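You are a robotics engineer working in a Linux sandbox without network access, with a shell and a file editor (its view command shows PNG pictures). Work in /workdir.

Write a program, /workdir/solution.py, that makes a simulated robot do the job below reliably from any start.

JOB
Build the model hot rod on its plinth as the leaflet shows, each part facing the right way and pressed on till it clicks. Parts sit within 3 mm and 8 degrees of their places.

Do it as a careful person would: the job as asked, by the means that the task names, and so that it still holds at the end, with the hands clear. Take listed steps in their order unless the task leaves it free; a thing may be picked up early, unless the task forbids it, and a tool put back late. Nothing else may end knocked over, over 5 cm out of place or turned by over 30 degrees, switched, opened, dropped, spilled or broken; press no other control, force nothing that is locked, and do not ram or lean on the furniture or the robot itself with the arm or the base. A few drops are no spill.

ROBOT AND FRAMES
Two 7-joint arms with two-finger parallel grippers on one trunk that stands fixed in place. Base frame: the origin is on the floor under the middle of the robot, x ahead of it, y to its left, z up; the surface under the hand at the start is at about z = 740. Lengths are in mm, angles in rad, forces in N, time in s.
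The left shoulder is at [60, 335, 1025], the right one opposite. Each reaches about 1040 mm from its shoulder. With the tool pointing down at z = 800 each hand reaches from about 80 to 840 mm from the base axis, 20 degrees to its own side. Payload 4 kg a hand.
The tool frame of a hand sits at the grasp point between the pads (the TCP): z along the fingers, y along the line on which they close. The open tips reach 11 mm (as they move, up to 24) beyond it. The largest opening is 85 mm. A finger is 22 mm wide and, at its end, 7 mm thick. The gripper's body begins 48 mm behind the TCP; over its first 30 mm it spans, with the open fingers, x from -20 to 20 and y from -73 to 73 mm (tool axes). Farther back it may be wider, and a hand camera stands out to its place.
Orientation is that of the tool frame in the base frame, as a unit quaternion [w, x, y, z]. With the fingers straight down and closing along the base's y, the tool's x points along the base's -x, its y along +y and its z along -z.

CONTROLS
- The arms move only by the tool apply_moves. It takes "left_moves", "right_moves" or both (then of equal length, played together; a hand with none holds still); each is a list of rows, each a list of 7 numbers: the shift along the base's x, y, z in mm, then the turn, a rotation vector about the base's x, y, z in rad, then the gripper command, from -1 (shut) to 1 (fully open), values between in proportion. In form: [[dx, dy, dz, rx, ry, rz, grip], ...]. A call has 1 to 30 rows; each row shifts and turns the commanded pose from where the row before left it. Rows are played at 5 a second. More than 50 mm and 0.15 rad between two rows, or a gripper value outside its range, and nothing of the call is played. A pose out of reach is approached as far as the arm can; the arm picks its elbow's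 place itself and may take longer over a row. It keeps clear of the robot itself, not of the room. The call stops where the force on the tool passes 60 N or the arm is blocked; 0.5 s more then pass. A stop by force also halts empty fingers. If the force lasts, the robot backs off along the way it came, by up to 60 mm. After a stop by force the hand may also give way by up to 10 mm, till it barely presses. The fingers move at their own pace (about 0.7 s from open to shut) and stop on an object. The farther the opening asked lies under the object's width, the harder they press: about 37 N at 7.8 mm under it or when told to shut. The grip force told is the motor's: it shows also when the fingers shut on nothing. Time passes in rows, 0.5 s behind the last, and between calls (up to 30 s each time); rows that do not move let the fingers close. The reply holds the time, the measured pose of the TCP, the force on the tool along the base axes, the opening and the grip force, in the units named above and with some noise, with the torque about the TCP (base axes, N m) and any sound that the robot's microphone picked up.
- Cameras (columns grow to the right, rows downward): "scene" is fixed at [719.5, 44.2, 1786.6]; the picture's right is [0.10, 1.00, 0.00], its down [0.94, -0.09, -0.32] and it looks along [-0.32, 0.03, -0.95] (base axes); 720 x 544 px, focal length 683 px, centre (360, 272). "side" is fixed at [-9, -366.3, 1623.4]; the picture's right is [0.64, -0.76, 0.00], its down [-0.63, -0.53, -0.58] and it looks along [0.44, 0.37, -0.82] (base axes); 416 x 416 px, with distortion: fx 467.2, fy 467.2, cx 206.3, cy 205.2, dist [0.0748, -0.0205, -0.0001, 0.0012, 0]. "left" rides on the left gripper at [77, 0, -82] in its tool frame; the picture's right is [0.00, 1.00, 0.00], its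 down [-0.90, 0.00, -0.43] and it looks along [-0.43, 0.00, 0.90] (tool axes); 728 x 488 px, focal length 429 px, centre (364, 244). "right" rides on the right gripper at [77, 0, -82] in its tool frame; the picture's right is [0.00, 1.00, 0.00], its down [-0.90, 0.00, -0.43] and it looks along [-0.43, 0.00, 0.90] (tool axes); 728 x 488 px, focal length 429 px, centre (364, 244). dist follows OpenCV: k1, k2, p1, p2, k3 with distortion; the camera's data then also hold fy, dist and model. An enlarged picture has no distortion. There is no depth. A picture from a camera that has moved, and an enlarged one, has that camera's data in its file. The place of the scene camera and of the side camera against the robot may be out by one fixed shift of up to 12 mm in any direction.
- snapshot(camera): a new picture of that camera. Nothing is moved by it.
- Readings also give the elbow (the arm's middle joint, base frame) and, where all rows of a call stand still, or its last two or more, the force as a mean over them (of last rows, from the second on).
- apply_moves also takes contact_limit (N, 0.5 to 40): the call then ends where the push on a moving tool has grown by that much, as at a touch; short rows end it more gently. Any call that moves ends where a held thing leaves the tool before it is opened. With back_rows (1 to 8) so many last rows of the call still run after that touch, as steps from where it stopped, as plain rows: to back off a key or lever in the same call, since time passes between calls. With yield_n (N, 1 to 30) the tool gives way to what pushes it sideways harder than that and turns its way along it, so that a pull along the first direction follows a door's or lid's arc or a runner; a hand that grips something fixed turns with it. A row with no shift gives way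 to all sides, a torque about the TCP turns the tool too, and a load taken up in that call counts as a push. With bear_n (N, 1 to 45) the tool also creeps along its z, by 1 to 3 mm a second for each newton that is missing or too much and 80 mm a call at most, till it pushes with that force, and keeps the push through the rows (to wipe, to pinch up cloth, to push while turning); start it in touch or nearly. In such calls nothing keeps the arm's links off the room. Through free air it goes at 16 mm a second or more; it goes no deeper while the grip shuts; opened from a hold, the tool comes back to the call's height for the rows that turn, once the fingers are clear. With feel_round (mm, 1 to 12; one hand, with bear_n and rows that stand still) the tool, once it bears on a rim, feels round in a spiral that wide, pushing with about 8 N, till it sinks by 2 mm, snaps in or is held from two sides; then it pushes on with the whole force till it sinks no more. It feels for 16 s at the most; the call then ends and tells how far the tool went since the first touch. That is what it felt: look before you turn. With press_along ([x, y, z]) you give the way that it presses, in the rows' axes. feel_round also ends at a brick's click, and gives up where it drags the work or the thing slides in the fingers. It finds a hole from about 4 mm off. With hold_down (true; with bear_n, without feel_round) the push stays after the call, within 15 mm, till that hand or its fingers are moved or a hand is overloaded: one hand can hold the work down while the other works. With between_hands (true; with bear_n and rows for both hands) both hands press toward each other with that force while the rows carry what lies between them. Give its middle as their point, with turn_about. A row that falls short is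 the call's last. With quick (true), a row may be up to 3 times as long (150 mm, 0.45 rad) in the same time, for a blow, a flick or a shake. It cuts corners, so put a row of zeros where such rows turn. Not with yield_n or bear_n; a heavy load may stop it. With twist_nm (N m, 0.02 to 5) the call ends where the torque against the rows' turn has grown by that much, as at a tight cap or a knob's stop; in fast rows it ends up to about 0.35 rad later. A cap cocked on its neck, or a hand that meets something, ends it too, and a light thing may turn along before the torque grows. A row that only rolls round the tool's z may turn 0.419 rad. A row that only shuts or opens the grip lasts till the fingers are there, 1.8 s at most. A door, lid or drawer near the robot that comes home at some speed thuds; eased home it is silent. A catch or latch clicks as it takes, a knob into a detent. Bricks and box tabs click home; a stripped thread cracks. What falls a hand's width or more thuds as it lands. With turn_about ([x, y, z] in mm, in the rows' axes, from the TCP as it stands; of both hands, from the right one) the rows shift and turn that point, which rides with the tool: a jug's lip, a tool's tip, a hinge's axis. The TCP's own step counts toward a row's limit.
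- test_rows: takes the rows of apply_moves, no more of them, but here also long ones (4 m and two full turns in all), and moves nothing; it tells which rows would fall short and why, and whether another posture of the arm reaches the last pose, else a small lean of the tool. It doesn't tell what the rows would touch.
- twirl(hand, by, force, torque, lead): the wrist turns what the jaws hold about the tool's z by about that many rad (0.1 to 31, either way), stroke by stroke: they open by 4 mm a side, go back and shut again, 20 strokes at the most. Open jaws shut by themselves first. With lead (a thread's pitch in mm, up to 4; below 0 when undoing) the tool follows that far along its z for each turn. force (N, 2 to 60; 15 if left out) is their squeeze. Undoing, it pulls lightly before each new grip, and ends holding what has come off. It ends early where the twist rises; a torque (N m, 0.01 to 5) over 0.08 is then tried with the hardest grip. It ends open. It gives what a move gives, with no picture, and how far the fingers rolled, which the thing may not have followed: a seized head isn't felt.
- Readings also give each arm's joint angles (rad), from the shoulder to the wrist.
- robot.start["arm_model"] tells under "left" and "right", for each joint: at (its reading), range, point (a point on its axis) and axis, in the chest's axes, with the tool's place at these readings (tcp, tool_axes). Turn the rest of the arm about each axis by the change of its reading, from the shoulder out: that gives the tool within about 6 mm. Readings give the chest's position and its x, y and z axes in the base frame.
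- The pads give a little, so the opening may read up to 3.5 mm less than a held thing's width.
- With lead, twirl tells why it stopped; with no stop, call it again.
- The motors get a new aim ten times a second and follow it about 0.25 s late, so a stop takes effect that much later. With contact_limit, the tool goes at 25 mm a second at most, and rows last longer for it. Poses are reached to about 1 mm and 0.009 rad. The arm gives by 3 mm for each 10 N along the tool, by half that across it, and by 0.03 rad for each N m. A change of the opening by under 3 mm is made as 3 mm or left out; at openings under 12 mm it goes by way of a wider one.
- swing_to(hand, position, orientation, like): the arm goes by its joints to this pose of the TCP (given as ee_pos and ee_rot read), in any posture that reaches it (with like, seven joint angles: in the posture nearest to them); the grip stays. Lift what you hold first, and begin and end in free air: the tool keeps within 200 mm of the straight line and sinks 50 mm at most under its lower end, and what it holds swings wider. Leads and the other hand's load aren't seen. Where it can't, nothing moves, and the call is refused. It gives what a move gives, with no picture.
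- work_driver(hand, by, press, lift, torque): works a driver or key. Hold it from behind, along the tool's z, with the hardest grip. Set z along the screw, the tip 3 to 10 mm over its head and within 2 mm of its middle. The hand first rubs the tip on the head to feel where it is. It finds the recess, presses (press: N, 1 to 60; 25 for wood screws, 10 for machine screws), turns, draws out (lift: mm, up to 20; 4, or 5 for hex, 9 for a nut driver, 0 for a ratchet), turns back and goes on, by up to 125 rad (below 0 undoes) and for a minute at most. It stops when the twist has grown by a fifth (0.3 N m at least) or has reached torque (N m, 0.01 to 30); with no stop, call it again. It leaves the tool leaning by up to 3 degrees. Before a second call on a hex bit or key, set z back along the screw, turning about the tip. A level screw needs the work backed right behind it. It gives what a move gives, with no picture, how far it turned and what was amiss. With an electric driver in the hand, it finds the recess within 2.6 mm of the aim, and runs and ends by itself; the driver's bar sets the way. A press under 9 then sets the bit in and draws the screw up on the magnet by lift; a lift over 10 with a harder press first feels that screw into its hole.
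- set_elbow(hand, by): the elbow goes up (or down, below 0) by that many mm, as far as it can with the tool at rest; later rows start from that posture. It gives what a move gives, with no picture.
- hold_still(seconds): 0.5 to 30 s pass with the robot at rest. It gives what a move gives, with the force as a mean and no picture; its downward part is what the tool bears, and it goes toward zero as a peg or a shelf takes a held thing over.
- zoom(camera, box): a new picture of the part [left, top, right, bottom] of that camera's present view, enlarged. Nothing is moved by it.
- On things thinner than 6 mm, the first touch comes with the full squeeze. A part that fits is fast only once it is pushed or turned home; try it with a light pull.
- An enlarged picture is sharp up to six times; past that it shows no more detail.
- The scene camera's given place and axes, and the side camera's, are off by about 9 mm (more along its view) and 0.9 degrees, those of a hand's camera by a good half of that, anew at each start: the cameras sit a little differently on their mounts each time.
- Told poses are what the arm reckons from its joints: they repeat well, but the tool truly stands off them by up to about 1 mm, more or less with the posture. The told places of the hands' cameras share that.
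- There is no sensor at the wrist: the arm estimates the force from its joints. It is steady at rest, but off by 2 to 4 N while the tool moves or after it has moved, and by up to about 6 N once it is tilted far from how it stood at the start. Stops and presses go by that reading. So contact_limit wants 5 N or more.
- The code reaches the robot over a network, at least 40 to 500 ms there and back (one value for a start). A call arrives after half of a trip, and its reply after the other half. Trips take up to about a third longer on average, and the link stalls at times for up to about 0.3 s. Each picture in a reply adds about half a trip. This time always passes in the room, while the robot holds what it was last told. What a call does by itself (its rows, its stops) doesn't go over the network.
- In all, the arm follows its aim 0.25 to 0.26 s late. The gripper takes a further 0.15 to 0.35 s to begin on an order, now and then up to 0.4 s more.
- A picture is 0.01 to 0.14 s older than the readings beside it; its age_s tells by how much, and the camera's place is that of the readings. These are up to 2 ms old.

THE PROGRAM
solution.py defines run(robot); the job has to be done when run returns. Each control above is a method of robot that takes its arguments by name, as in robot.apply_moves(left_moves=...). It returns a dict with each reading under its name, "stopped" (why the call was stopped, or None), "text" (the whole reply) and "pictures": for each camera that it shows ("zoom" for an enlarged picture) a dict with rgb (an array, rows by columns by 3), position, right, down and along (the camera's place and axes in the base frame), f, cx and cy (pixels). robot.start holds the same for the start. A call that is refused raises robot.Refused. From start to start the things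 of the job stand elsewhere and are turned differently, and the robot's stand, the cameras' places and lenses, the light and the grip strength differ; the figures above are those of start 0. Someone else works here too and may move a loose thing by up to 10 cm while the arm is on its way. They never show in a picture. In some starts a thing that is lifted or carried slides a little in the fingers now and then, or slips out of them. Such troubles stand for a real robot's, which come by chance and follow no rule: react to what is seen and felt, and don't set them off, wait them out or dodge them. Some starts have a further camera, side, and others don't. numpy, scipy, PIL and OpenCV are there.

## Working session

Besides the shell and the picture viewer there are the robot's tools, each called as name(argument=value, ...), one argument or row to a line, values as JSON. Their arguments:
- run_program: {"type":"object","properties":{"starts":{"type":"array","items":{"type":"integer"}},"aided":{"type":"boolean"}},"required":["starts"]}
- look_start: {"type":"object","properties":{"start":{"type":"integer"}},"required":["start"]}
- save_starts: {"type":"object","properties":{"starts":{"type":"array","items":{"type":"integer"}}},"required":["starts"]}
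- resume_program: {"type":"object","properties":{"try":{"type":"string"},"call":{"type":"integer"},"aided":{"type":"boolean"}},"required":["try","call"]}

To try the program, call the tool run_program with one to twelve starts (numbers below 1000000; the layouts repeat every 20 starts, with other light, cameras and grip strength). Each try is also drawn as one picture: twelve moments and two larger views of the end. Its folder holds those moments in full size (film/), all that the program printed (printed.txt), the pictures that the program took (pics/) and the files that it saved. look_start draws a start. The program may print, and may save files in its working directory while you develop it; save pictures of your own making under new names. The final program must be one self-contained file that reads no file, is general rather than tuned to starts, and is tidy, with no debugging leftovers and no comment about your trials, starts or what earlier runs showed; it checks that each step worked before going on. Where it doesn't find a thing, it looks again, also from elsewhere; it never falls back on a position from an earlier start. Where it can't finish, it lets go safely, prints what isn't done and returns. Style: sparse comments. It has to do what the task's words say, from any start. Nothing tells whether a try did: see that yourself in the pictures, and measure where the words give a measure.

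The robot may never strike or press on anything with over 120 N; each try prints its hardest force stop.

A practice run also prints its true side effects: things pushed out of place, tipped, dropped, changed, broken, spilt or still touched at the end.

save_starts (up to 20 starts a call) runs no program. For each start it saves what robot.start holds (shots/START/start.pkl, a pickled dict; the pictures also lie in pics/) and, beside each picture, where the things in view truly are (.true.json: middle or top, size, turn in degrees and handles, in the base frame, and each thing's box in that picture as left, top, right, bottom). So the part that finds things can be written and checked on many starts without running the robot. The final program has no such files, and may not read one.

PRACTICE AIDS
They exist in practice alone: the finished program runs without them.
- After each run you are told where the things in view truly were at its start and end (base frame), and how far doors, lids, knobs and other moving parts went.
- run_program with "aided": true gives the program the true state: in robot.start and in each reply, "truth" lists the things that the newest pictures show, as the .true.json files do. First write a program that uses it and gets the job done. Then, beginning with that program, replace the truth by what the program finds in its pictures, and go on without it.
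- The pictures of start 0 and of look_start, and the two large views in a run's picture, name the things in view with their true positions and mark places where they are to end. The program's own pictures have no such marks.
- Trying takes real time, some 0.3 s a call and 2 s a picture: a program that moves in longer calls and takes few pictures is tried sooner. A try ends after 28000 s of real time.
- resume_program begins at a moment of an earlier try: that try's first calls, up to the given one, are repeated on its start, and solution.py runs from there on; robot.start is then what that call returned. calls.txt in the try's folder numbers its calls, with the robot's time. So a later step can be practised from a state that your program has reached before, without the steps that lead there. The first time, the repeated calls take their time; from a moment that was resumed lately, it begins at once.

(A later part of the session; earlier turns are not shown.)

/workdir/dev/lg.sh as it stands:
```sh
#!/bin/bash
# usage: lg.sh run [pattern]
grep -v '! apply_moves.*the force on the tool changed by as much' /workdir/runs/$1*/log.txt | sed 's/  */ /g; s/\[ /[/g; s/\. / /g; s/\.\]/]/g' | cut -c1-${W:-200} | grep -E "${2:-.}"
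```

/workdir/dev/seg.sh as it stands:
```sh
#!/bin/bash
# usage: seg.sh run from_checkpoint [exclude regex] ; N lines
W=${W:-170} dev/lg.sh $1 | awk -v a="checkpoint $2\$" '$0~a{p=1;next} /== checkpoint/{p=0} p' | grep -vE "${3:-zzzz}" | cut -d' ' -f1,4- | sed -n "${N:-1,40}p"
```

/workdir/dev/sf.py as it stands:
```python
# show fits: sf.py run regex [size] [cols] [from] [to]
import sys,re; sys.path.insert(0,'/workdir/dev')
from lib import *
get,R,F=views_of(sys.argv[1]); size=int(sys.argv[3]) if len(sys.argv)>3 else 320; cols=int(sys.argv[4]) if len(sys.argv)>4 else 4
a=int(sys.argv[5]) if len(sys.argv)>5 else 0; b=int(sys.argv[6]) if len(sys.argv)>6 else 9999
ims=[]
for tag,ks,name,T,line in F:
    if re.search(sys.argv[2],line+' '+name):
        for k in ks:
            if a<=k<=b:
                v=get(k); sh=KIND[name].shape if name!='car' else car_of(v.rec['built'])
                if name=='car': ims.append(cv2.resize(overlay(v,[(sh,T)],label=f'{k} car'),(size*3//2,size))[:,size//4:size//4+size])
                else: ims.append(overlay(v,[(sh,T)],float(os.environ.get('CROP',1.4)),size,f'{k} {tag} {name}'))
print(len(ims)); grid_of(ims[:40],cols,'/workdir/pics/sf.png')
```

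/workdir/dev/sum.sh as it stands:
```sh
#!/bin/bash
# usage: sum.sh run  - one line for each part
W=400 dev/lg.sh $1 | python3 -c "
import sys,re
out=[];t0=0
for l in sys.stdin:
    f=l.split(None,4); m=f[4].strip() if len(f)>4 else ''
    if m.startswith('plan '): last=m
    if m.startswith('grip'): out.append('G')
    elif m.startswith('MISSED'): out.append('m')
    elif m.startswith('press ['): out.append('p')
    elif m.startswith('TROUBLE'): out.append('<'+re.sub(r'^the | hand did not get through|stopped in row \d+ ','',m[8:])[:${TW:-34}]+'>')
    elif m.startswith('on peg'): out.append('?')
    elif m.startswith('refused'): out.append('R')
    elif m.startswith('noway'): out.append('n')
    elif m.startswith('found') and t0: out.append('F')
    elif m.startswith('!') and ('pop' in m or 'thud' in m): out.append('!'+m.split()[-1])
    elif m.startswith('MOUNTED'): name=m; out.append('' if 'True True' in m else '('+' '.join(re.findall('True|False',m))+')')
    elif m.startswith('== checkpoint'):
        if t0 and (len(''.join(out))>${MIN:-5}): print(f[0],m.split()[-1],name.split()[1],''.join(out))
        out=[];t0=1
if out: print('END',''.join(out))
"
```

run_program(
  starts=[407,408,409,410,411,412,413],
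)

```text
start 407: the program ran to its end; ended at 2157 s after 1256 calls; force stops 0; side effects: none; picture: runs/043_start407/film.png
truly, at the start (base frame, mm): chassis plinth middle [569.0, -77.0, 767.0], turned -180.0 degrees; narrow wheel middle [448.0, 235.0, 768.0], turned -90.0 degrees; narrow wheel middle [448.0, 145.0, 768.0], turned -90.0 degrees; wide wheel middle [449.0, -212.0, 773.0], turned -84.0 degrees; wide wheel middle [458.0, -301.0, 773.0], turned -84.0 degrees; engine block middle [531.0, 220.0, 766.0], turned 87.0 degrees; ribbed blower middle [667.0, 211.0, 758.0], turned -123.0 degrees; air scoop middle [512.0, 360.0, 752.0], turned -8.0 degrees; radiator middle [537.0, 292.0, 754.0], turned -177.0 degrees; headlamp bar middle [737.0, 157.0, 746.0], turned 0.0 degrees; exhaust stack middle [622.0, 315.0, 765.0], turned 90.0 degrees; exhaust stack middle [667.0, 323.0, 755.0], turned -173.0 degrees; car body middle [554.0, -230.0, 766.0], turned -10.0 degrees; bucket seat middle [532.0, -378.0, 759.0], turned -2.0 degrees; bucket seat middle [518.0, -430.0, 757.0], turned 96.0 degrees; steering column middle [571.0, -434.0, 758.0], turned 79.0 degrees
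truly, at the end (base frame, mm): chassis plinth middle [569.0, -77.0, 767.0], turned -180.0 degrees; narrow wheel middle [657.0, -35.0, 777.0], turned -180.0 degrees; narrow wheel middle [658.0, -119.0, 777.0], turned -180.0 degrees; wide wheel middle [493.0, -34.0, 782.0], turned -180.0 degrees; wide wheel middle [494.0, -122.0, 782.0], turned -180.0 degrees; engine block middle [614.0, -77.0, 806.0], turned -180.0 degrees; ribbed blower middle [622.0, -77.0, 828.0], turned -180.0 degrees; air scoop middle [618.0, -77.0, 842.0], turned -179.0 degrees; radiator middle [656.0, -77.0, 811.0], turned -180.0 degrees; headlamp bar middle [673.0, -77.0, 800.0], turned 180.0 degrees; exhaust stack middle [618.0, -111.0, 805.0], turned -179.0 degrees; exhaust stack middle [617.0, -43.0, 805.0], turned 0.0 degrees; car body middle [543.0, -77.0, 807.0], turned -180.0 degrees; bucket seat middle [527.0, -65.0, 819.0], turned -180.0 degrees; bucket seat middle [527.0, -90.0, 819.0], turned -180.0 degrees; steering column middle [556.0, -65.0, 819.0], turned -180.0 degrees
unseen []
The hot rod is built.

start 408: the program ran to its end; ended at 6958 s after 4029 calls; force stops 0; side effects: none; picture: runs/043_start408/film.png
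truly, at the start (base frame, mm): chassis plinth middle [420.0, 129.0, 767.0], turned -148.0 degrees; narrow wheel middle [302.0, 451.0, 768.0], turned -89.0 degrees; narrow wheel middle [305.0, 361.0, 768.0], turned -89.0 degrees; wide wheel middle [312.0, -74.0, 773.0], turned -89.0 degrees; wide wheel middle [314.0, -164.0, 773.0], turned -89.0 degrees; engine block middle [380.0, 362.0, 766.0], turned 35.0 degrees; ribbed blower middle [586.0, 365.0, 755.0], turned -49.0 degrees; air scoop middle [414.0, 550.0, 751.0], turned -22.0 degrees; radiator middle [475.0, 376.0, 754.0], turned 52.0 degrees; headlamp bar middle [365.0, 427.0, 750.0], turned 179.0 degrees; exhaust stack middle [434.0, 481.0, 755.0], turned 7.0 degrees; exhaust stack middle [542.0, 465.0, 765.0], turned -90.0 degrees; car body middle [430.0, -105.0, 766.0], turned -90.0 degrees; bucket seat middle [480.0, -322.0, 751.0], turned 46.0 degrees; bucket seat middle [371.0, -269.0, 759.0], turned -78.0 degrees; steering column middle [423.0, -299.0, 754.0], turned 34.0 degrees
truly, at the end (base frame, mm): chassis plinth middle [442.0, 475.0, 774.0], turned 114.0 degrees; narrow wheel middle [517.0, 413.0, 785.0], turned 114.0 degrees; narrow wheel middle [441.0, 378.0, 786.0], turned 114.0 degrees; wide wheel middle [451.0, 563.0, 788.0], turned 114.0 degrees; wide wheel middle [371.0, 526.0, 788.0], turned 114.0 degrees; engine block middle [461.0, 435.0, 813.0], turned 114.0 degrees; ribbed blower middle [464.0, 428.0, 836.0], turned 114.0 degrees; air scoop middle [463.0, 432.0, 850.0], turned 114.0 degrees; radiator middle [478.0, 397.0, 819.0], turned 114.0 degrees; headlamp bar middle [485.0, 381.0, 808.0], turned 114.0 degrees; exhaust stack middle [493.0, 446.0, 812.0], turned -65.0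 degrees; exhaust stack middle [432.0, 418.0, 812.0], turned 115.0 degrees; car body middle [432.0, 499.0, 813.0], turned 114.0 degrees; bucket seat middle [414.0, 509.0, 825.0], turned 114.0 degrees; bucket seat middle [436.0, 519.0, 826.0], turned 114.0 degrees; steering column middle [448.0, 493.0, 825.0], turned 114.0 degrees
unseen []
Not done, because the seat could not be put on. Still to go on: seat, windscreen, tank, roll bar

start 409: the program ran to its end; ended at 2164 s after 1276 calls; force stops 0; side effects: none; picture: runs/043_start409/film.png
truly, at the start (base frame, mm): chassis plinth middle [427.0, 29.0, 767.0], turned 173.0 degrees; narrow wheel middle [292.0, 332.0, 768.0], turned -94.0 degrees; narrow wheel middle [286.0, 242.0, 768.0], turned -94.0 degrees; wide wheel middle [288.0, -181.0, 773.0], turned -89.0 degrees; wide wheel middle [289.0, -271.0, 773.0], turned -89.0 degrees; engine block middle [379.0, 254.0, 766.0], turned -36.0 degrees; ribbed blower middle [520.0, 333.0, 758.0], turned 11.0 degrees; air scoop middle [535.0, 505.0, 751.0], turned 139.0 degrees; radiator middle [458.0, 324.0, 754.0], turned -32.0 degrees; headlamp bar middle [551.0, 248.0, 754.0], turned 26.0 degrees; exhaust stack middle [494.0, 425.0, 755.0], turned 66.0 degrees; exhaust stack middle [543.0, 415.0, 765.0], turned -90.0 degrees; car body middle [430.0, -155.0, 766.0], turned -90.0 degrees; bucket seat middle [515.0, -260.0, 759.0], turned -143.0 degrees; bucket seat middle [415.0, -278.0, 759.0], turned -169.0 degrees; steering column middle [542.0, -321.0, 758.0], turned -20.0 degrees
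truly, at the end (base frame, mm): chassis plinth middle [427.0, 29.0, 767.0], turned 172.0 degrees; narrow wheel middle [520.0, 59.0, 777.0], turned 172.0 degrees; narrow wheel middle [509.0, -25.0, 777.0], turned 172.0 degrees; wide wheel middle [358.0, 82.0, 782.0], turned 172.0 degrees; wide wheel middle [346.0, -5.0, 782.0], turned 172.0 degrees; engine block middle [472.0, 23.0, 806.0], turned 173.0 degrees; ribbed blower middle [480.0, 22.0, 828.0], turned 172.0 degrees; air scoop middle [476.0, 22.0, 842.0], turned 172.0 degrees; radiator middle [514.0, 17.0, 811.0], turned 172.0 degrees; headlamp bar middle [531.0, 15.0, 800.0], turned 172.0 degrees; exhaust stack middle [480.0, 56.0, 805.0], turned -8.0 degrees; exhaust stack middle [471.0, -11.0, 805.0], turned 173.0 degrees; car body middle [402.0, 32.0, 807.0], turned 172.0 degrees; bucket seat middle [388.0, 47.0, 819.0], turned 172.0 degrees; bucket seat middle [384.0, 22.0, 819.0], turned 173.0 degrees; steering column middle [416.0, 43.0, 819.0], turned 172.0 degrees
unseen []
The hot rod is built.

start 410: the program ran to its end; ended at 2702 s after 1303 calls; force stops 0; side effects: none; picture: runs/043_start410/film.png
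truly, at the start (base frame, mm): chassis plinth middle [449.0, 15.0, 767.0], turned 15.0 degrees; narrow wheel middle [301.0, 325.0, 768.0], turned -92.0 degrees; narrow wheel middle [298.0, 235.0, 768.0], turned -92.0 degrees; wide wheel middle [311.0, -209.0, 773.0], turned -90.0 degrees; wide wheel middle [311.0, -299.0, 773.0], turned -90.0 degrees; engine block middle [389.0, 183.0, 766.0], turned 149.0 degrees; ribbed blower middle [534.0, 158.0, 758.0], turned 16.0 degrees; air scoop middle [611.0, 355.0, 747.0], turned 76.0 degrees; radiator middle [565.0, 215.0, 754.0], turned 66.0 degrees; headlamp bar middle [440.0, 271.0, 754.0], turned 75.0 degrees; exhaust stack middle [444.0, 318.0, 755.0], turned -9.0 degrees; exhaust stack middle [350.0, 335.0, 747.0], turned -16.0 degrees; car body middle [414.0, -207.0, 766.0], turned 8.0 degrees; bucket seat middle [394.0, -363.0, 759.0], turned 98.0 degrees; bucket seat middle [518.0, -405.0, 759.0], turned -158.0 degrees; steering column middle [401.0, -447.0, 748.0], turned 174.0 degrees
truly, at the end (base frame, mm): chassis plinth middle [450.0, 15.0, 767.0], turned 14.0 degrees; narrow wheel middle [375.0, -47.0, 777.0], turned 14.0 degrees; narrow wheel middle [354.0, 34.0, 777.0], turned 14.0 degrees; wide wheel middle [534.0, -8.0, 782.0], turned 14.0 degrees; wide wheel middle [512.0, 77.0, 782.0], turned 14.0 degrees; engine block middle [406.0, 4.0, 806.0], turned 14.0 degrees; ribbed blower middle [399.0, 2.0, 828.0], turned 14.0 degrees; air scoop middle [402.0, 3.0, 842.0], turned 13.0 degrees; radiator middle [365.0, -6.0, 811.0], turned 15.0 degrees; headlamp bar middle [349.0, -10.0, 800.0], turned 14.0 degrees; exhaust stack middle [395.0, 36.0, 805.0], turned 14.0 degrees; exhaust stack middle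 [412.0, -29.0, 805.0], turned -166.0 degrees; car body middle [475.0, 22.0, 807.0], turned 14.0 degrees; bucket seat middle [494.0, 14.0, 819.0], turned 14.0 degrees; bucket seat middle [487.0, 38.0, 819.0], turned 14.0 degrees; steering column middle [466.0, 7.0, 819.0], turned 17.0 degrees
unseen []
The hot rod is built.

start 411: the program ran to its end; ended at 3955 s after 2199 calls; force stops 0; side effects: none; picture: runs/043_start411/film.png
truly, at the start (base frame, mm): chassis plinth middle [470.0, 70.0, 767.0], turned -90.0 degrees; narrow wheel middle [302.0, 369.0, 768.0], turned -98.0 degrees; narrow wheel middle [290.0, 280.0, 768.0], turned -98.0 degrees; wide wheel middle [285.0, -121.0, 773.0], turned -86.0 degrees; wide wheel middle [291.0, -211.0, 773.0], turned -86.0 degrees; engine block middle [399.0, 275.0, 766.0], turned 55.0 degrees; ribbed blower middle [436.0, 394.0, 758.0], turned -83.0 degrees; air scoop middle [426.0, 466.0, 757.0], turned 90.0 degrees; radiator middle [513.0, 324.0, 754.0], turned 38.0 degrees; headlamp bar middle [365.0, 370.0, 746.0], turned -4.0 degrees; exhaust stack middle [490.0, 435.0, 755.0], turned -10.0 degrees; exhaust stack middle [549.0, 414.0, 765.0], turned -92.0 degrees; car body middle [406.0, -238.0, 766.0], turned 7.0 degrees; bucket seat middle [493.0, -349.0, 755.0], turned -126.0 degrees; bucket seat middle [402.0, -322.0, 759.0], turned 109.0 degrees; steering column middle [454.0, -301.0, 758.0], turned -109.0 degrees
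truly, at the end (base frame, mm): chassis plinth middle [472.0, 71.0, 767.0], turned -90.0 degrees; narrow wheel middle [431.0, 159.0, 777.0], turned -90.0 degrees; narrow wheel middle [515.0, 159.0, 777.0], turned -90.0 degrees; wide wheel middle [428.0, -5.0, 782.0], turned -90.0 degrees; wide wheel middle [516.0, -5.0, 782.0], turned -90.0 degrees; engine block middle [473.0, 116.0, 806.0], turned -90.0 degrees; ribbed blower middle [473.0, 124.0, 828.0], turned -91.0 degrees; air scoop middle [473.0, 120.0, 842.0], turned -90.0 degrees; radiator middle [473.0, 158.0, 811.0], turned -91.0 degrees; headlamp bar middle [473.0, 175.0, 800.0], turned -90.0 degrees; exhaust stack middle [439.0, 119.0, 805.0], turned 89.0 degrees; exhaust stack middle [506.0, 119.0, 805.0], turned -90.0 degrees; car body middle [472.0, 45.0, 807.0], turned -90.0 degrees; bucket seat middle [460.0, 29.0, 819.0], turned -90.0 degrees; bucket seat middle [485.0, 29.0, 819.0], turned -90.0 degrees; steering column middle [460.0, 57.0, 819.0], turned -91.0 degrees
unseen []
The hot rod is built.

start 412: the program ran to its end; ended at 2539 s after 1351 calls; force stops 0; side effects: none; picture: runs/043_start412/film.png
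truly, at the start (base frame, mm): chassis plinth middle [495.0, 28.0, 767.0], turned -30.0 degrees; narrow wheel middle [343.0, 306.0, 768.0], turned -90.0 degrees; narrow wheel middle [343.0, 216.0, 768.0], turned -90.0 degrees; wide wheel middle [338.0, -167.0, 773.0], turned -92.0 degrees; wide wheel middle [336.0, -257.0, 773.0], turned -92.0 degrees; engine block middle [441.0, 288.0, 766.0], turned 163.0 degrees; ribbed blower middle [526.0, 324.0, 758.0], turned 161.0 degrees; air scoop middle [510.0, 443.0, 752.0], turned -53.0 degrees; radiator middle [556.0, 187.0, 754.0], turned -101.0 degrees; headlamp bar middle [527.0, 264.0, 754.0], turned 137.0 degrees; exhaust stack middle [544.0, 384.0, 755.0], turned -172.0 degrees; exhaust stack middle [595.0, 384.0, 755.0], turned 77.0 degrees; car body middle [443.0, -209.0, 766.0], turned -67.0 degrees; bucket seat middle [438.0, -366.0, 759.0], turned 38.0 degrees; bucket seat middle [564.0, -339.0, 759.0], turned -177.0 degrees; steering column middle [491.0, -430.0, 750.0], turned 121.0 degrees
truly, at the end (base frame, mm): chassis plinth middle [496.0, 28.0, 767.0], turned -30.0 degrees; narrow wheel middle [398.0, 35.0, 777.0], turned -30.0 degrees; narrow wheel middle [441.0, 108.0, 777.0], turned -30.0 degrees; wide wheel middle [539.0, -49.0, 782.0], turned -30.0 degrees; wide wheel middle [584.0, 28.0, 782.0], turned -30.0 degrees; engine block middle [457.0, 50.0, 806.0], turned -30.0 degrees; ribbed blower middle [450.0, 54.0, 828.0], turned -31.0 degrees; air scoop middle [453.0, 52.0, 842.0], turned -30.0 degrees; radiator middle [420.0, 71.0, 811.0], turned -31.0 degrees; headlamp bar middle [406.0, 80.0, 800.0], turned -30.0 degrees; exhaust stack middle [471.0, 81.0, 805.0], turned -30.0 degrees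; exhaust stack middle [437.0, 23.0, 805.0], turned 149.0 degrees; car body middle [518.0, 15.0, 807.0], turned -30.0 degrees; bucket seat middle [526.0, -4.0, 819.0], turned -30.0 degrees; bucket seat middle [538.0, 17.0, 819.0], turned -30.0 degrees; steering column middle [501.0, 10.0, 819.0], turned -30.0 degrees
unseen []
The hot rod is built.

start 413: the program ran to its end; ended at 2131 s after 1225 calls; force stops 0; side effects: none; picture: runs/043_start413/film.png
truly, at the start (base frame, mm): chassis plinth middle [435.0, 79.0, 767.0], turned 169.0 degrees; narrow wheel middle [299.0, 366.0, 768.0], turned -84.0 degrees; narrow wheel middle [308.0, 277.0, 768.0], turned -84.0 degrees; wide wheel middle [289.0, -129.0, 773.0], turned -92.0 degrees; wide wheel middle [286.0, -219.0, 773.0], turned -92.0 degrees; engine block middle [566.0, 359.0, 766.0], turned 166.0 degrees; ribbed blower middle [358.0, 332.0, 750.0], turned 96.0 degrees; air scoop middle [411.0, 468.0, 757.0], turned 13.0 degrees; radiator middle [446.0, 376.0, 754.0], turned 93.0 degrees; headlamp bar middle [493.0, 352.0, 754.0], turned 24.0 degrees; exhaust stack middle [355.0, 408.0, 749.0], turned -154.0 degrees; exhaust stack middle [543.0, 415.0, 765.0], turned -90.0 degrees; car body middle [429.0, -142.0, 766.0], turned -90.0 degrees; bucket seat middle [457.0, -266.0, 759.0], turned -81.0 degrees; bucket seat middle [415.0, -336.0, 759.0], turned 72.0 degrees; steering column middle [530.0, -307.0, 758.0], turned -117.0 degrees
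truly, at the end (base frame, mm): chassis plinth middle [437.0, 81.0, 767.0], turned 169.0 degrees; narrow wheel middle [531.0, 105.0, 777.0], turned 169.0 degrees; narrow wheel middle [515.0, 22.0, 777.0], turned 169.0 degrees; wide wheel middle [371.0, 139.0, 782.0], turned 169.0 degrees; wide wheel middle [353.0, 52.0, 782.0], turned 169.0 degrees; engine block middle [480.0, 72.0, 806.0], turned 169.0 degrees; ribbed blower middle [488.0, 70.0, 828.0], turned 168.0 degrees; air scoop middle [485.0, 71.0, 842.0], turned 169.0 degrees; radiator middle [522.0, 64.0, 811.0], turned 169.0 degrees; headlamp bar middle [539.0, 60.0, 800.0], turned 168.0 degrees; exhaust stack middle [477.0, 38.0, 805.0], turned 169.0 degrees; exhaust stack middle [490.0, 104.0, 805.0], turned -12.0 degrees; car body middle [411.0, 86.0, 807.0], turned 169.0 degrees; bucket seat middle [393.0, 76.0, 819.0], turned 169.0 degrees; bucket seat middle [398.0, 101.0, 819.0], turned 168.0 degrees; steering column middle [426.0, 96.0, 819.0], turned 168.0 degrees
unseen []
The hot rod is built.
```

```bash
cd /workdir; for s in 407 408 409 410 411 412 413; do echo "== $s"; dev/sum.sh 043_start$s | cut -c1-900; done
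```

```text
== 407
== 408
END GGm!popp<seat is not to be made out in the >Gppppppppp(False False)<seat has not clicked on>G<car is not to be seen><seat is not where it was><car is not to be seen><car is not to be seen><car is not to be seen><car is not to be seen><car is not to be seen>F<car is not to be seen><car is not to be seen><car is not to be seen>F<car is not to be seen><car is not to be seen><car is not to be seen><car is not to be seen><car is not to be seen><car is not to be seen><car is not to be seen><car is not to be seen><car is not to be seen><car is not to be seen><car is not to be seen><car is not to be seen><car is not to be seen>F<car is not to be seen><car is not to be seen><car is not to be seen><car is not to be seen>
== 409
840 m11 radiator G<radiator is not in the grip><radiator is not where it was>FGGp
== 410
== 411
303 m2 narrow nGG<no clear way for the left arm>Gp
2194 m18 roll <pictures of the roll bar disagree><pictures of the roll bar disagree><pictures of the roll bar disagree><pictures of the roll bar disagree><pictures of the roll bar disagree><pictures of the roll bar disagree><pictures of the roll bar disagree><pictures of the roll bar disagree><pictures of the roll bar disagree><pictures of the roll bar disagree><pictures of the roll bar disagree><pictures of the roll bar disagree><pictures of the roll bar disagree><pictures of the roll bar disagree><pictures of the roll bar disagree><pictures of the roll bar disagree><pictures of the roll bar disagree><pictures of the roll bar disagree><pictures of the roll bar disagree><pictures of the roll bar disagree><pictures of the roll bar disagree><pictures of the roll bar disagree><pictures of the roll bar disagree><pictures of the roll bar disagree><pictures of the roll bar disagree><pictures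 o
== 412
457 m5 engine G<engine block is not in the grip><engine block is not where it was>FGp
567 m6 exhaust GG<exhaust is not to be made out in t>Gp
== 413
```

View /workdir/runs/043_start408/film.png

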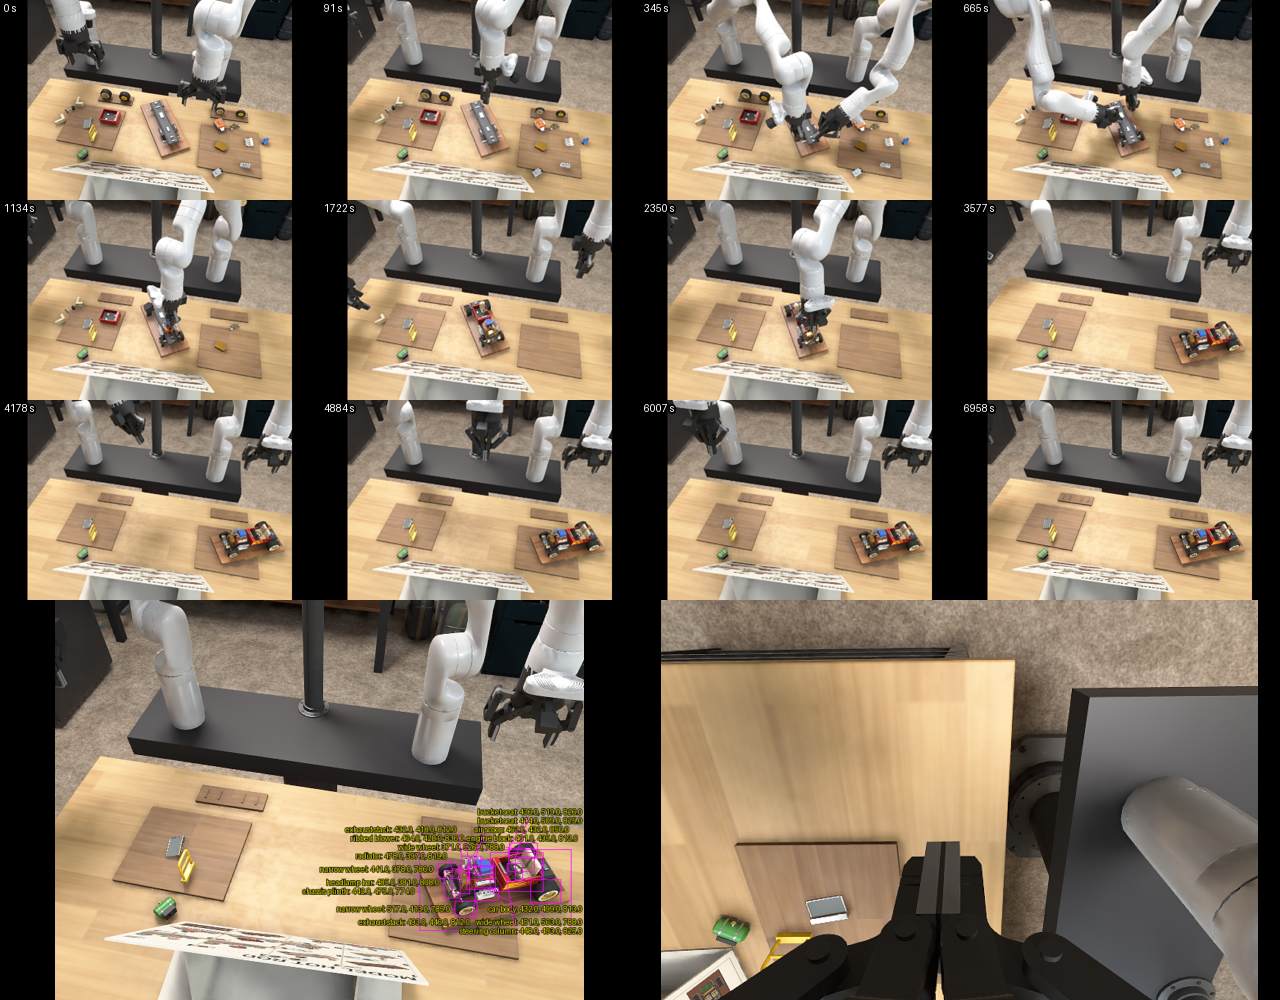

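```bash
cd /workdir && N=1,95 W=175 dev/seg.sh 043_start408 m14 'carry|press plan'
```

```text
978 v164 plan seat right 17.37 up [0.07 1 0.02] tilt 28.86 w 8.50 room 12.00 [0 0 1]
986 v166 examine seat 0.68 (5.39 0.09) (254 253 253 234 234)
986 v166 plan seat right 17.57 up [-0 1 -0] tilt 30.03 w 8.50 room 12.00 [0 0 1]
991 v166 grip 8.00 8.50 38.60 [2.1 -2.5 -4.5]
997 v167 hold [-0 0.63 0.63 0.46] 1 [0.58 2 0.37] [-0.04 0.06 -0.21]
999 v167 fed 1.94 [-0.64 -0.06 1.94] [-0.1 -0.3 1.5]
1002 v167 plan seat right 6.14 up [0 0 1] tilt 0.00 w 8.50 room 12.00 None
1011 v169 examine seat 0.74 (0.95 0.00) (270 270 270 239 239)
1011 v169 plan seat right 5.91 up [-0 0 1] tilt 0.03 w 8.50 room 12.00 None
1016 v169 grip 8.00 8.50 38.70 [2.7 -1.6 -3.4]
1023 v170 hold [0.08 0.45 0.49 0.4 ] 2 [2.49 1.81 0.5 ] [-0.3 4 -0.2]
1024 v171 car 0.46 (0.46 0.43 0.40) [0.03 0.32 0.2 ] [-0.03 0.04 0 ]
1028 v172 hold [0.5 0.62 0.69 0.26] 2 [-3.5 0.1 -0.9] [-0.1 -5.5 0.9]
1029 v173 car 0.52 (0.52) [-0.06 -0.38 -0.08] [0.05 -0.01 0.02]
1031 v173 off [0 0] [0 0 0] [-2 3.7 6.4] [-3.4 -6.5 25.8] tilt 1.32
1045 v173 fed 12.46 [-0.7 3.8 12.5] [-3.6 -14.1 35 ]
1048 v173 ! apply_moves None snap
1060 v173 fed 10.86 [-0.7 4.5 10.9] [-3.2 -12.9 36 ]
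1060 v173 MISSED seat
1061 v173 ! apply_moves None pop
1063 v174 hold [0.2 0.45 0.44 0.49] 1 [-0.96 -0.06 -0.63] [-0.14 -0.11 0.15]
1064 v175 car 0.52 (0.52) [-0.33 -0.5 0.11] [0.03 0.04 -0.05]
1066 v175 off [-1.6 0 ] [0 0 0] [-2 5.6 2.6] [-4.7 8.9 19 ] tilt 1.66
1078 v175 fed 8.52 [-1.8 6.3 8.5] [-4.4 -10.5 28.7]
1086 v175 press [13 15.8 17.1 18.8 20.2 23 23 24.5] [-7.2 -14.6 43.5] 8.00
1089 v176 hold [0.03 0.18 0.13 0.25] 1 [-1.32 -0.71 -0.84] [-0.17 -0.16 0.07]
1092 v177 hold [0.14 0.21 0.19 0.3 ] 1 [-0.65 -0.71 -0.4 ] [-0.19 -0.1 0.09]
1092 v177 TROUBLE the seat is not to be made out in the grip 
1099 v178 hold [-0.03 -0.05 -0.01 0.2 ] 3 [-7 2.7 -3.9] [-5.5 -0.6 -2.2]
1102 v178 fed -1.45 [-0.04 -0.23 -1.45] [2.4 -1.5 -1.1]
1105 v178 plan seat right 5.64 up [0 0 1] tilt 0.00 w 8.50 room 12.00 None
1112 v180 examine seat 0.72 (23.35 0.07) (261 261 248 247 107)
1112 v180 plan seat right 5.64 up [-0 0 1] tilt 0.09 w 8.50 room 12.00 None
1117 v180 grip 8.00 8.50 39.20 [3 -2.1 -0.7]
1123 v181 hold [0.36 0.65 0.65 0.55] 1 [0.27 0.75 0.14] [0.13 0.08 0.14]
1124 v182 car 0.46 (0.46 0.43 0.40) [-0.16 0.29 -0.2 ] [-0.06 -0.01 0.02]
1128 v183 hold [0.55 0.74 0.74 0.56] 1 [-0.24 0.5 -0.16] [-0.13 -0.1 0.06]
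1129 v184 car 0.51 (0.51) [-0.27 0.01 0.06] [0.02 0.01 0.01]
1131 v184 off [0 0] [0 0 0] [-0.11 -0.23 -0.69] [1.3 -1.7 -2.7] tilt 0.12
1132 v184 fed 0.81 [0.39 -0.32 0.81] [2.8 -0.2 -2.6]
1138 v184 ! apply_moves None snap
1138 v184 press [3.4 7.1 10.2 13.7 17.2 20.1] [-1.3 -6.3 17.4] 8.00
1145 v185 car 0.46 (0.46 0.43 0.40) [0.09 0.17 -0.02] [0.05 0 -0.01]
1147 v186 sits seat False 0.85 [-0.8 0.1 0.1][1 1 0]
1154 v186 fed 0.06 [0.6 -0.4 0.06] [-0.4 -0.2 2.6]
1163 v186 press [4.8 6.9 11.1 17.3 21.4 25.5 29.8 34 38.6] [-6.8 3.9 40.4] 0.00
1169 v187 car 0.47 (0.47 0.44 0.41) [0.3 -2.17 0.24] [0.09 0.01 -0.05]
1171 v188 sits seat False 0.74 [-0.1 0.5 -0.1][0 -0 -0]
1197 v188 fed -0.73 [0.81 0 -0.73] [1 1 3.8]
1206 v188 press [7.2 11 14.4 18.2 22 25.3 29 32.5 36.4] [-4.8 4.8 37.1] 0.00
1212 v189 car 0.47 (0.47 0.44 0.41) [0.04 0.31 -0.28] [0.07 0.15 -0.04]
1214 v190 sits seat False 0.76 [-0.3 0.1 0.1][-0 0 -0]
1221 v190 fed -0.62 [0.63 -0.4 -0.62] [0 -0.1 0.2]
1231 v190 press [2.4 6.4 10.1 14.1 18 22 25.9 29.9 33.6 37.7] [-5.8 4.4 37.8] 0.00
1237 v191 car 0.50 (0.50 0.47 0.44) [-0.05 0.54 0.11] [-0.09 -0.15 -0.01]
1239 v192 sits seat False 0.82 [-0.4 0.1 0 ][0 0 -0]
1244 v192 fed -0.73 [0.79 -0.22 -0.73] [1.8 0.5 3.9]
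1253 v192 press [6.8 10.7 15.4 19.7 23.5 27.6 31.9 35.9 40.3] [-6.6 4.6 42.3] 0.00
1259 v193 car 0.49 (0.49 0.46 0.43) [-0.12 0.08 0.22] [-0.05 -0.04 -0.03]
1261 v194 sits seat False 0.79 [-0.4 0.3 -0 ][0 -0 -0]
1266 v194 fed -0.72 [0.36 -0.49 -0.72] [-0.3 0.4 1.8]
1276 v194 press [4.5 8.4 12.3 16.1 19.3 23.2 27.1 30.9 34.8 38.6] [-9.1 5.1 39.3] 0.00
1282 v195 car 0.46 (0.46 0.43 0.40) [0.08 0.02 -0.16] [0 0.09 -0.03]
1284 v196 sits seat False 0.81 [-0.2 0 -0.2][-0 -1 -0]
1294 v196 fed -0.24 [0.55 -0.67 -0.24] [-0.4 1.4 3.1]
1299 v196 fed 1.34 [1.19 -0.84 0.08] [5.8 -7 -0.7]
1303 v196 press [8.3 10.7 11.7 11.4] [9.1 -9.8 -0.6] 0.00
1311 v197 car 0.42 (0.42 0.39 0.36) [1.5 -1.41 -0.58] [0.06 0.07 1.21]
1313 v198 sits seat False 0.71 [-0.1 0.4 0.4][1 1 -1]
1325 v198 fed -1.11 [-0.01 -0.33 -1.11] [-0.9 0.4 -2.8]
1330 v198 fed 1.21 [-0.69 0.99 0.65] [-2.3 5.7 1.2]
1334 v198 press [9.4 13.2 16.6 0.4] [-0.7 0.3 0.4] 0.00
1342 v199 car 0.37 (0.17 0.16 0.37) [-4.1 6.5 0.5] [-0 -0.2 -3.5]
1344 v200 sits seat False 0.65 [0.1 0.4 0.1][1 -1 0]
1353 v200 fed -0.60 [0.72 -0.6 -0.6 ] [0.7 0.6 0.8]
1364 v200 press [0.9 5.1 9 12.6 16.3 20.3 24 27.8 31.2 35 39.9] [-10.2 4.5 41.3] 0.00
1370 v201 car 0.44 (0.44 0.41 0.38) [-0.85 -0.61 0.02] [0.01 0.01 -0.12]
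1372 v202 sits seat False 0.03 [0.2 -0.1 0.1][-0 -0 0]
1379 v204 examine seat 0.52 (0.62 0.01) (121 117 59 27 26)
1388 v206 examine seat 0.47 (0.91 0.01) (144 143 139 69 54)
1390 v206 MOUNTED seat False False [425.8 128.6]
1390 v206 TROUBLE the seat has not clicked on 
1393 v206 plan seat left 6.18 up [0 -0 1] tilt 0.14 w 8.50 room 5.77 None
1401 v208 examine seat 0.76 (0.34 0.01) (229 202 126 99 74)
1401 v208 plan seat left 5.92 up [-0 -0 1] tilt 0.06 w 8.50 room 5.79 None
1406 v208 grip 8.00 8.50 38.70 [-2.8 0.2 1.1]
1411 v209 hold [0.25 0.43 0.46 0.26] 1 [0.19 0.49 0.15] [-0.22 0.07 0.09]
1412 v210 car 0.13 (0.13 0.11 0.11) [-0.28 -1.27 -0.09] [-0.02 0.01 0.27]
1431 v213 TROUBLE the car is not to be seen 
1437 v214 hold [0.28 0.27 0.41 0.37] 2 [-3.5 2.3 -0.6] [-3.2 -6.5 -1.8]
1440 v215 hold [0.37 0.49 0.44 0.3 ] 1 [-0.42 -0.26 -0.28] [-0.15 -0.08 0.16]
1443 v215 fed 62.37 [-0.3 0.2 62.4] [-1.1 -0.5 -2.5]
1445 v215 plan seat left 5.34 up [0 0 1] tilt 0.00 w 8.50 room 12.00 None
1452 v217 examine seat 0.35 (41.38 2.92) (99 92 88 58 57)
1452 v217 plan seat left 28.29 up [-0.98 -0.2 0.01] tilt 34.11 w 10.00 room 12.00 [-0 1 0]
```

```bash
cd /workdir && N=1,24 W=175 dev/seg.sh 043_start411 m17 'carry|press plan'; dev/lg.sh 043_start411 | tail -22 | cut -c1-170
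```

```text
1210 v203 plan roll bar right 4.95 up [0 -0 1] tilt 0.17 w 44.93 room 12.00 None
1218 v205 examine roll bar 1.08 (2.22 3.14) (489 489 488 488 430)
1218 v205 plan roll bar right 4.83 up [-0 0 1] tilt 0.04 w 44.93 room 12.00 None
1225 v207 examine roll bar 1.01 (1.51 3.14) (463 463 462 462 408)
1225 v207 plan roll bar right 4.83 up [0 -0 1] tilt 0.14 w 44.93 room 12.00 None
1233 v209 examine roll bar 1.06 (1.55 3.14) (484 484 482 482 482)
1233 v209 plan roll bar right 4.82 up [-0 0 1] tilt 0.06 w 44.93 room 12.00 None
1241 v211 examine roll bar 1.02 (1.70 3.14) (470 470 469 469 416)
1241 v211 TROUBLE the pictures of the roll bar disagree 
1244 v211 plan roll bar right 4.80 up [0 -0 1] tilt 0.12 w 44.93 room 12.00 None
1252 v213 examine roll bar 0.99 (1.44 3.14) (453 453 452 452 452)
1252 v213 plan roll bar right 4.79 up [-0 0 1] tilt 0.13 w 44.93 room 12.00 None
1259 v215 examine roll bar 0.98 (1.32 3.14) (448 448 447 447 393)
1259 v215 plan roll bar right 4.80 up [0 -0 1] tilt 0.10 w 44.93 room 12.00 None
1267 v217 examine roll bar 1.07 (1.48 3.14) (489 489 488 488 488)
1267 v217 plan roll bar right 4.79 up [-0 0 1] tilt 0.10 w 44.93 room 12.00 None
1275 v219 examine roll bar 1.00 (1.32 3.14) (460 460 459 459 405)
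1275 v219 TROUBLE the pictures of the roll bar disagree 
1278 v219 plan roll bar right 4.80 up [0 -0 1] tilt 0.12 w 44.93 room 12.00 None
1286 v221 examine roll bar 1.03 (1.44 3.14) (470 470 469 469 469)
1286 v221 plan roll bar right 4.79 up [-0 0 1] tilt 0.14 w 44.93 room 12.00 None
1294 v223 examine roll bar 1.01 (1.49 3.14) (465 465 464 464 411)
1294 v223 plan roll bar right 4.80 up [0 -0 1] tilt 0.09 w 44.93 room 12.00 None
1302 v225 examine roll bar 0.97 (1.29 3.14) (445 444 444 444 444)
2133 t3841 r1905 v419 TROUBLE the pictures of the roll bar disagree 
2136 t3846 r1907 v419 plan roll bar right 4.80 up [0 -0 1] tilt 0.08 w 44.93 room 12.00 None
2144 t3861 r1912 v421 examine roll bar 1.07 (1.46 3.14) (492 490 490 490 490)
2144 t3861 r1912 v421 plan roll bar right 4.79 up [-0 0 1] tilt 0.11 w 44.93 room 12.00 None
2151 t3878 r1918 v423 examine roll bar 1.02 (1.39 3.14) (466 466 466 465 465)
2151 t3878 r1918 v423 plan roll bar right 4.80 up [0 -0 1] tilt 0.09 w 44.93 room 12.00 None
2159 t3895 r1924 v425 examine roll bar 0.98 (1.07 0.00) (447 447 447 447 447)
2159 t3895 r1924 v425 plan roll bar right 4.56 up [0 -0 1] tilt 0.14 w 44.93 room 12.00 None
2164 t3904 r1926 v425 grip 45.20 44.93 31.90 [0.2 -0.1 -0.5]
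2166 t3906 r1927 v425 carry 2 [0 -259 162] [57 -75 233]
2170 t3918 r1931 v426 hold [0.19 0.89 0.9 0.89] 1 [1.06 0.74 0.6 ] [-0.58 0.3 -0 ]
2171 t3918 r1932 v427 car 0.55 (0.55) [-0.84 -0.46 -0.5 ] [0.01 0.06 -0.09]
2175 t3924 r1934 v428 hold [0.62 0.92 0.91 0.93] 1 [-0.32 -0.14 -0.26] [-0.02 0.01 0.16]
2176 t3924 r1935 v429 car 0.59 (0.59) [-0.02 -0.62 0.18] [-0.03 -0.02 0.2 ]
2178 t3926 r1936 v429 off [0 0] [0 0 0] [0.65 -0.31 -0.55] [0.8 0.8 0 ] tilt 0.44
2179 t3933 r1938 v429 fed 0.75 [0.36 -1.6 0.75] [-0.7 1.1 -0.9]
2185 t3938 r1942 v429 ! apply_moves None snap
2185 t3940 r1942 v429 press [0.8 4.6 8.1 11.6 14.7 16.5] [-3.8 -1.2 16.5] 45.20
2192 t3947 r1945 v430 car 0.54 (0.54) [0.04 0.27 -0.15] [0.03 0.02 -0.07]
2194 t3948 r1945 v431 sits roll bar True 0.91 [0.1 0.1 -0 ][0 0 0]
2194 t3948 r1945 v431 MOUNTED roll bar True True [471.5 71.4]
2194 t3948 r1945 v431 == checkpoint m18
```

```bash
cd /workdir && grep -n ' ! \|MOUNTED' runs/043_start408/log.txt | tail -22 | cut -c1-200; sed -n '1024,1066p' runs/043_start408/calls.txt | cut -c1-130 | awk 'NR<12 || NR>22 && NR<28 || NR>36'; CROP=2.2 python3 dev/sf.py 043_start408 'seat' 330 4 167 186
```

```text
241:713 t1255 r864 v120    ! apply_moves None snap
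245:722 t1266 r870 v122 MOUNTED headlamp bar True True [419.3 130.3]
253:743 t1310 r891 v125    ! apply_moves stopped in row 9 (left hand): the force on the tool changed by as much as was asked; the commanded pose now lies on the row's line, as far along as th 
266:780 t1373 r921 v131    ! apply_moves None snap
270:789 t1384 r926 v133 MOUNTED radiator True True [418.7 130.7]
283:825 t1457 r970 v139    ! apply_moves None snap
287:834 t1469 r976 v141 MOUNTED body True True [419.1 129. ]
295:857 t1520 r1002 v144    ! apply_moves stopped in row 9 (right hand): the force on the tool changed by as much as was asked; the commanded pose now lies on the row's line, as far along as t 
308:897 t1581 r1033 v150    ! apply_moves None snap
312:906 t1593 r1038 v152 MOUNTED steering column True True [419.2 129.2]
322:930 t1640 r1069 v156    ! apply_moves stopped in row 9 (right hand): the force on the tool changed by as much as was asked; the commanded pose now lies on the row's line, as far along as t 
335:969 t1702 r1099 v162    ! apply_moves None snap
339:978 t1714 r1104 v164 MOUNTED seat True True [420.7 129. ]
358:1033 t1814 r1152 v173    ! apply_moves stopped in row 4 (right hand): the force on the tool changed by as much as was asked; the commanded pose now lies on the row's line, as far along as t 
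360:1047 t1835 r1163 v173    ! apply_moves stopped in row 5 (right hand): the force on the tool changed by as much as was asked; the commanded pose now lies on the row's line, as far along as t pop
361:1048 t1836 r1164 v173    ! apply_moves None snap
364:1061 t1850 r1171 v173    ! apply_moves None pop
368:1068 t1862 r1180 v175    ! apply_moves stopped in row 6 (right hand): the force on the tool changed by as much as was asked; the commanded pose now lies on the row's line, as far along as t 
388:1138 t1962 r1234 v184    ! apply_moves None snap
445:1390 t2430 r1457 v206 MOUNTED seat False False [425.8 128.6]
462:1441 t2510 r1510 v215    ! apply_moves stopped in row 2 (left hand): the force on the tool changed by as much as was asked; the commanded pose now lies on the row's line, as far along as th 
463:1442 t2513 r1511 v215    ! apply_moves stopped in row 4 (left hand): the force on the tool changed by as much as was asked; the commanded pose now lies on the row's line, as far along as th 
1024 1797.5 s snapshot
1025 1799.9 s apply_moves
1026 1803.5 s apply_moves
1027 1804.7 s hold_still
1028 1804.8 s zoom
1029 1805.3 s snapshot
1030 1806.5 s apply_moves
1031 1807.3 s apply_moves
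1032 1814.0 s apply_moves
1033 1815.5 s apply_moves
1034 1816.6 s apply_moves
1046 1834.8 s apply_moves
1047 1836.5 s apply_moves
1048 1837.6 s apply_moves
1049 1838.6 s apply_moves
1050 1839.7 s apply_moves
1060 1850.2 s apply_moves
1061 1851.2 s apply_moves
1062 1852.4 s hold_still
1063 1852.8 s zoom
1064 1853.2 s snapshot
1065 1854.6 s apply_moves
1066 1855.4 s apply_moves
13
```

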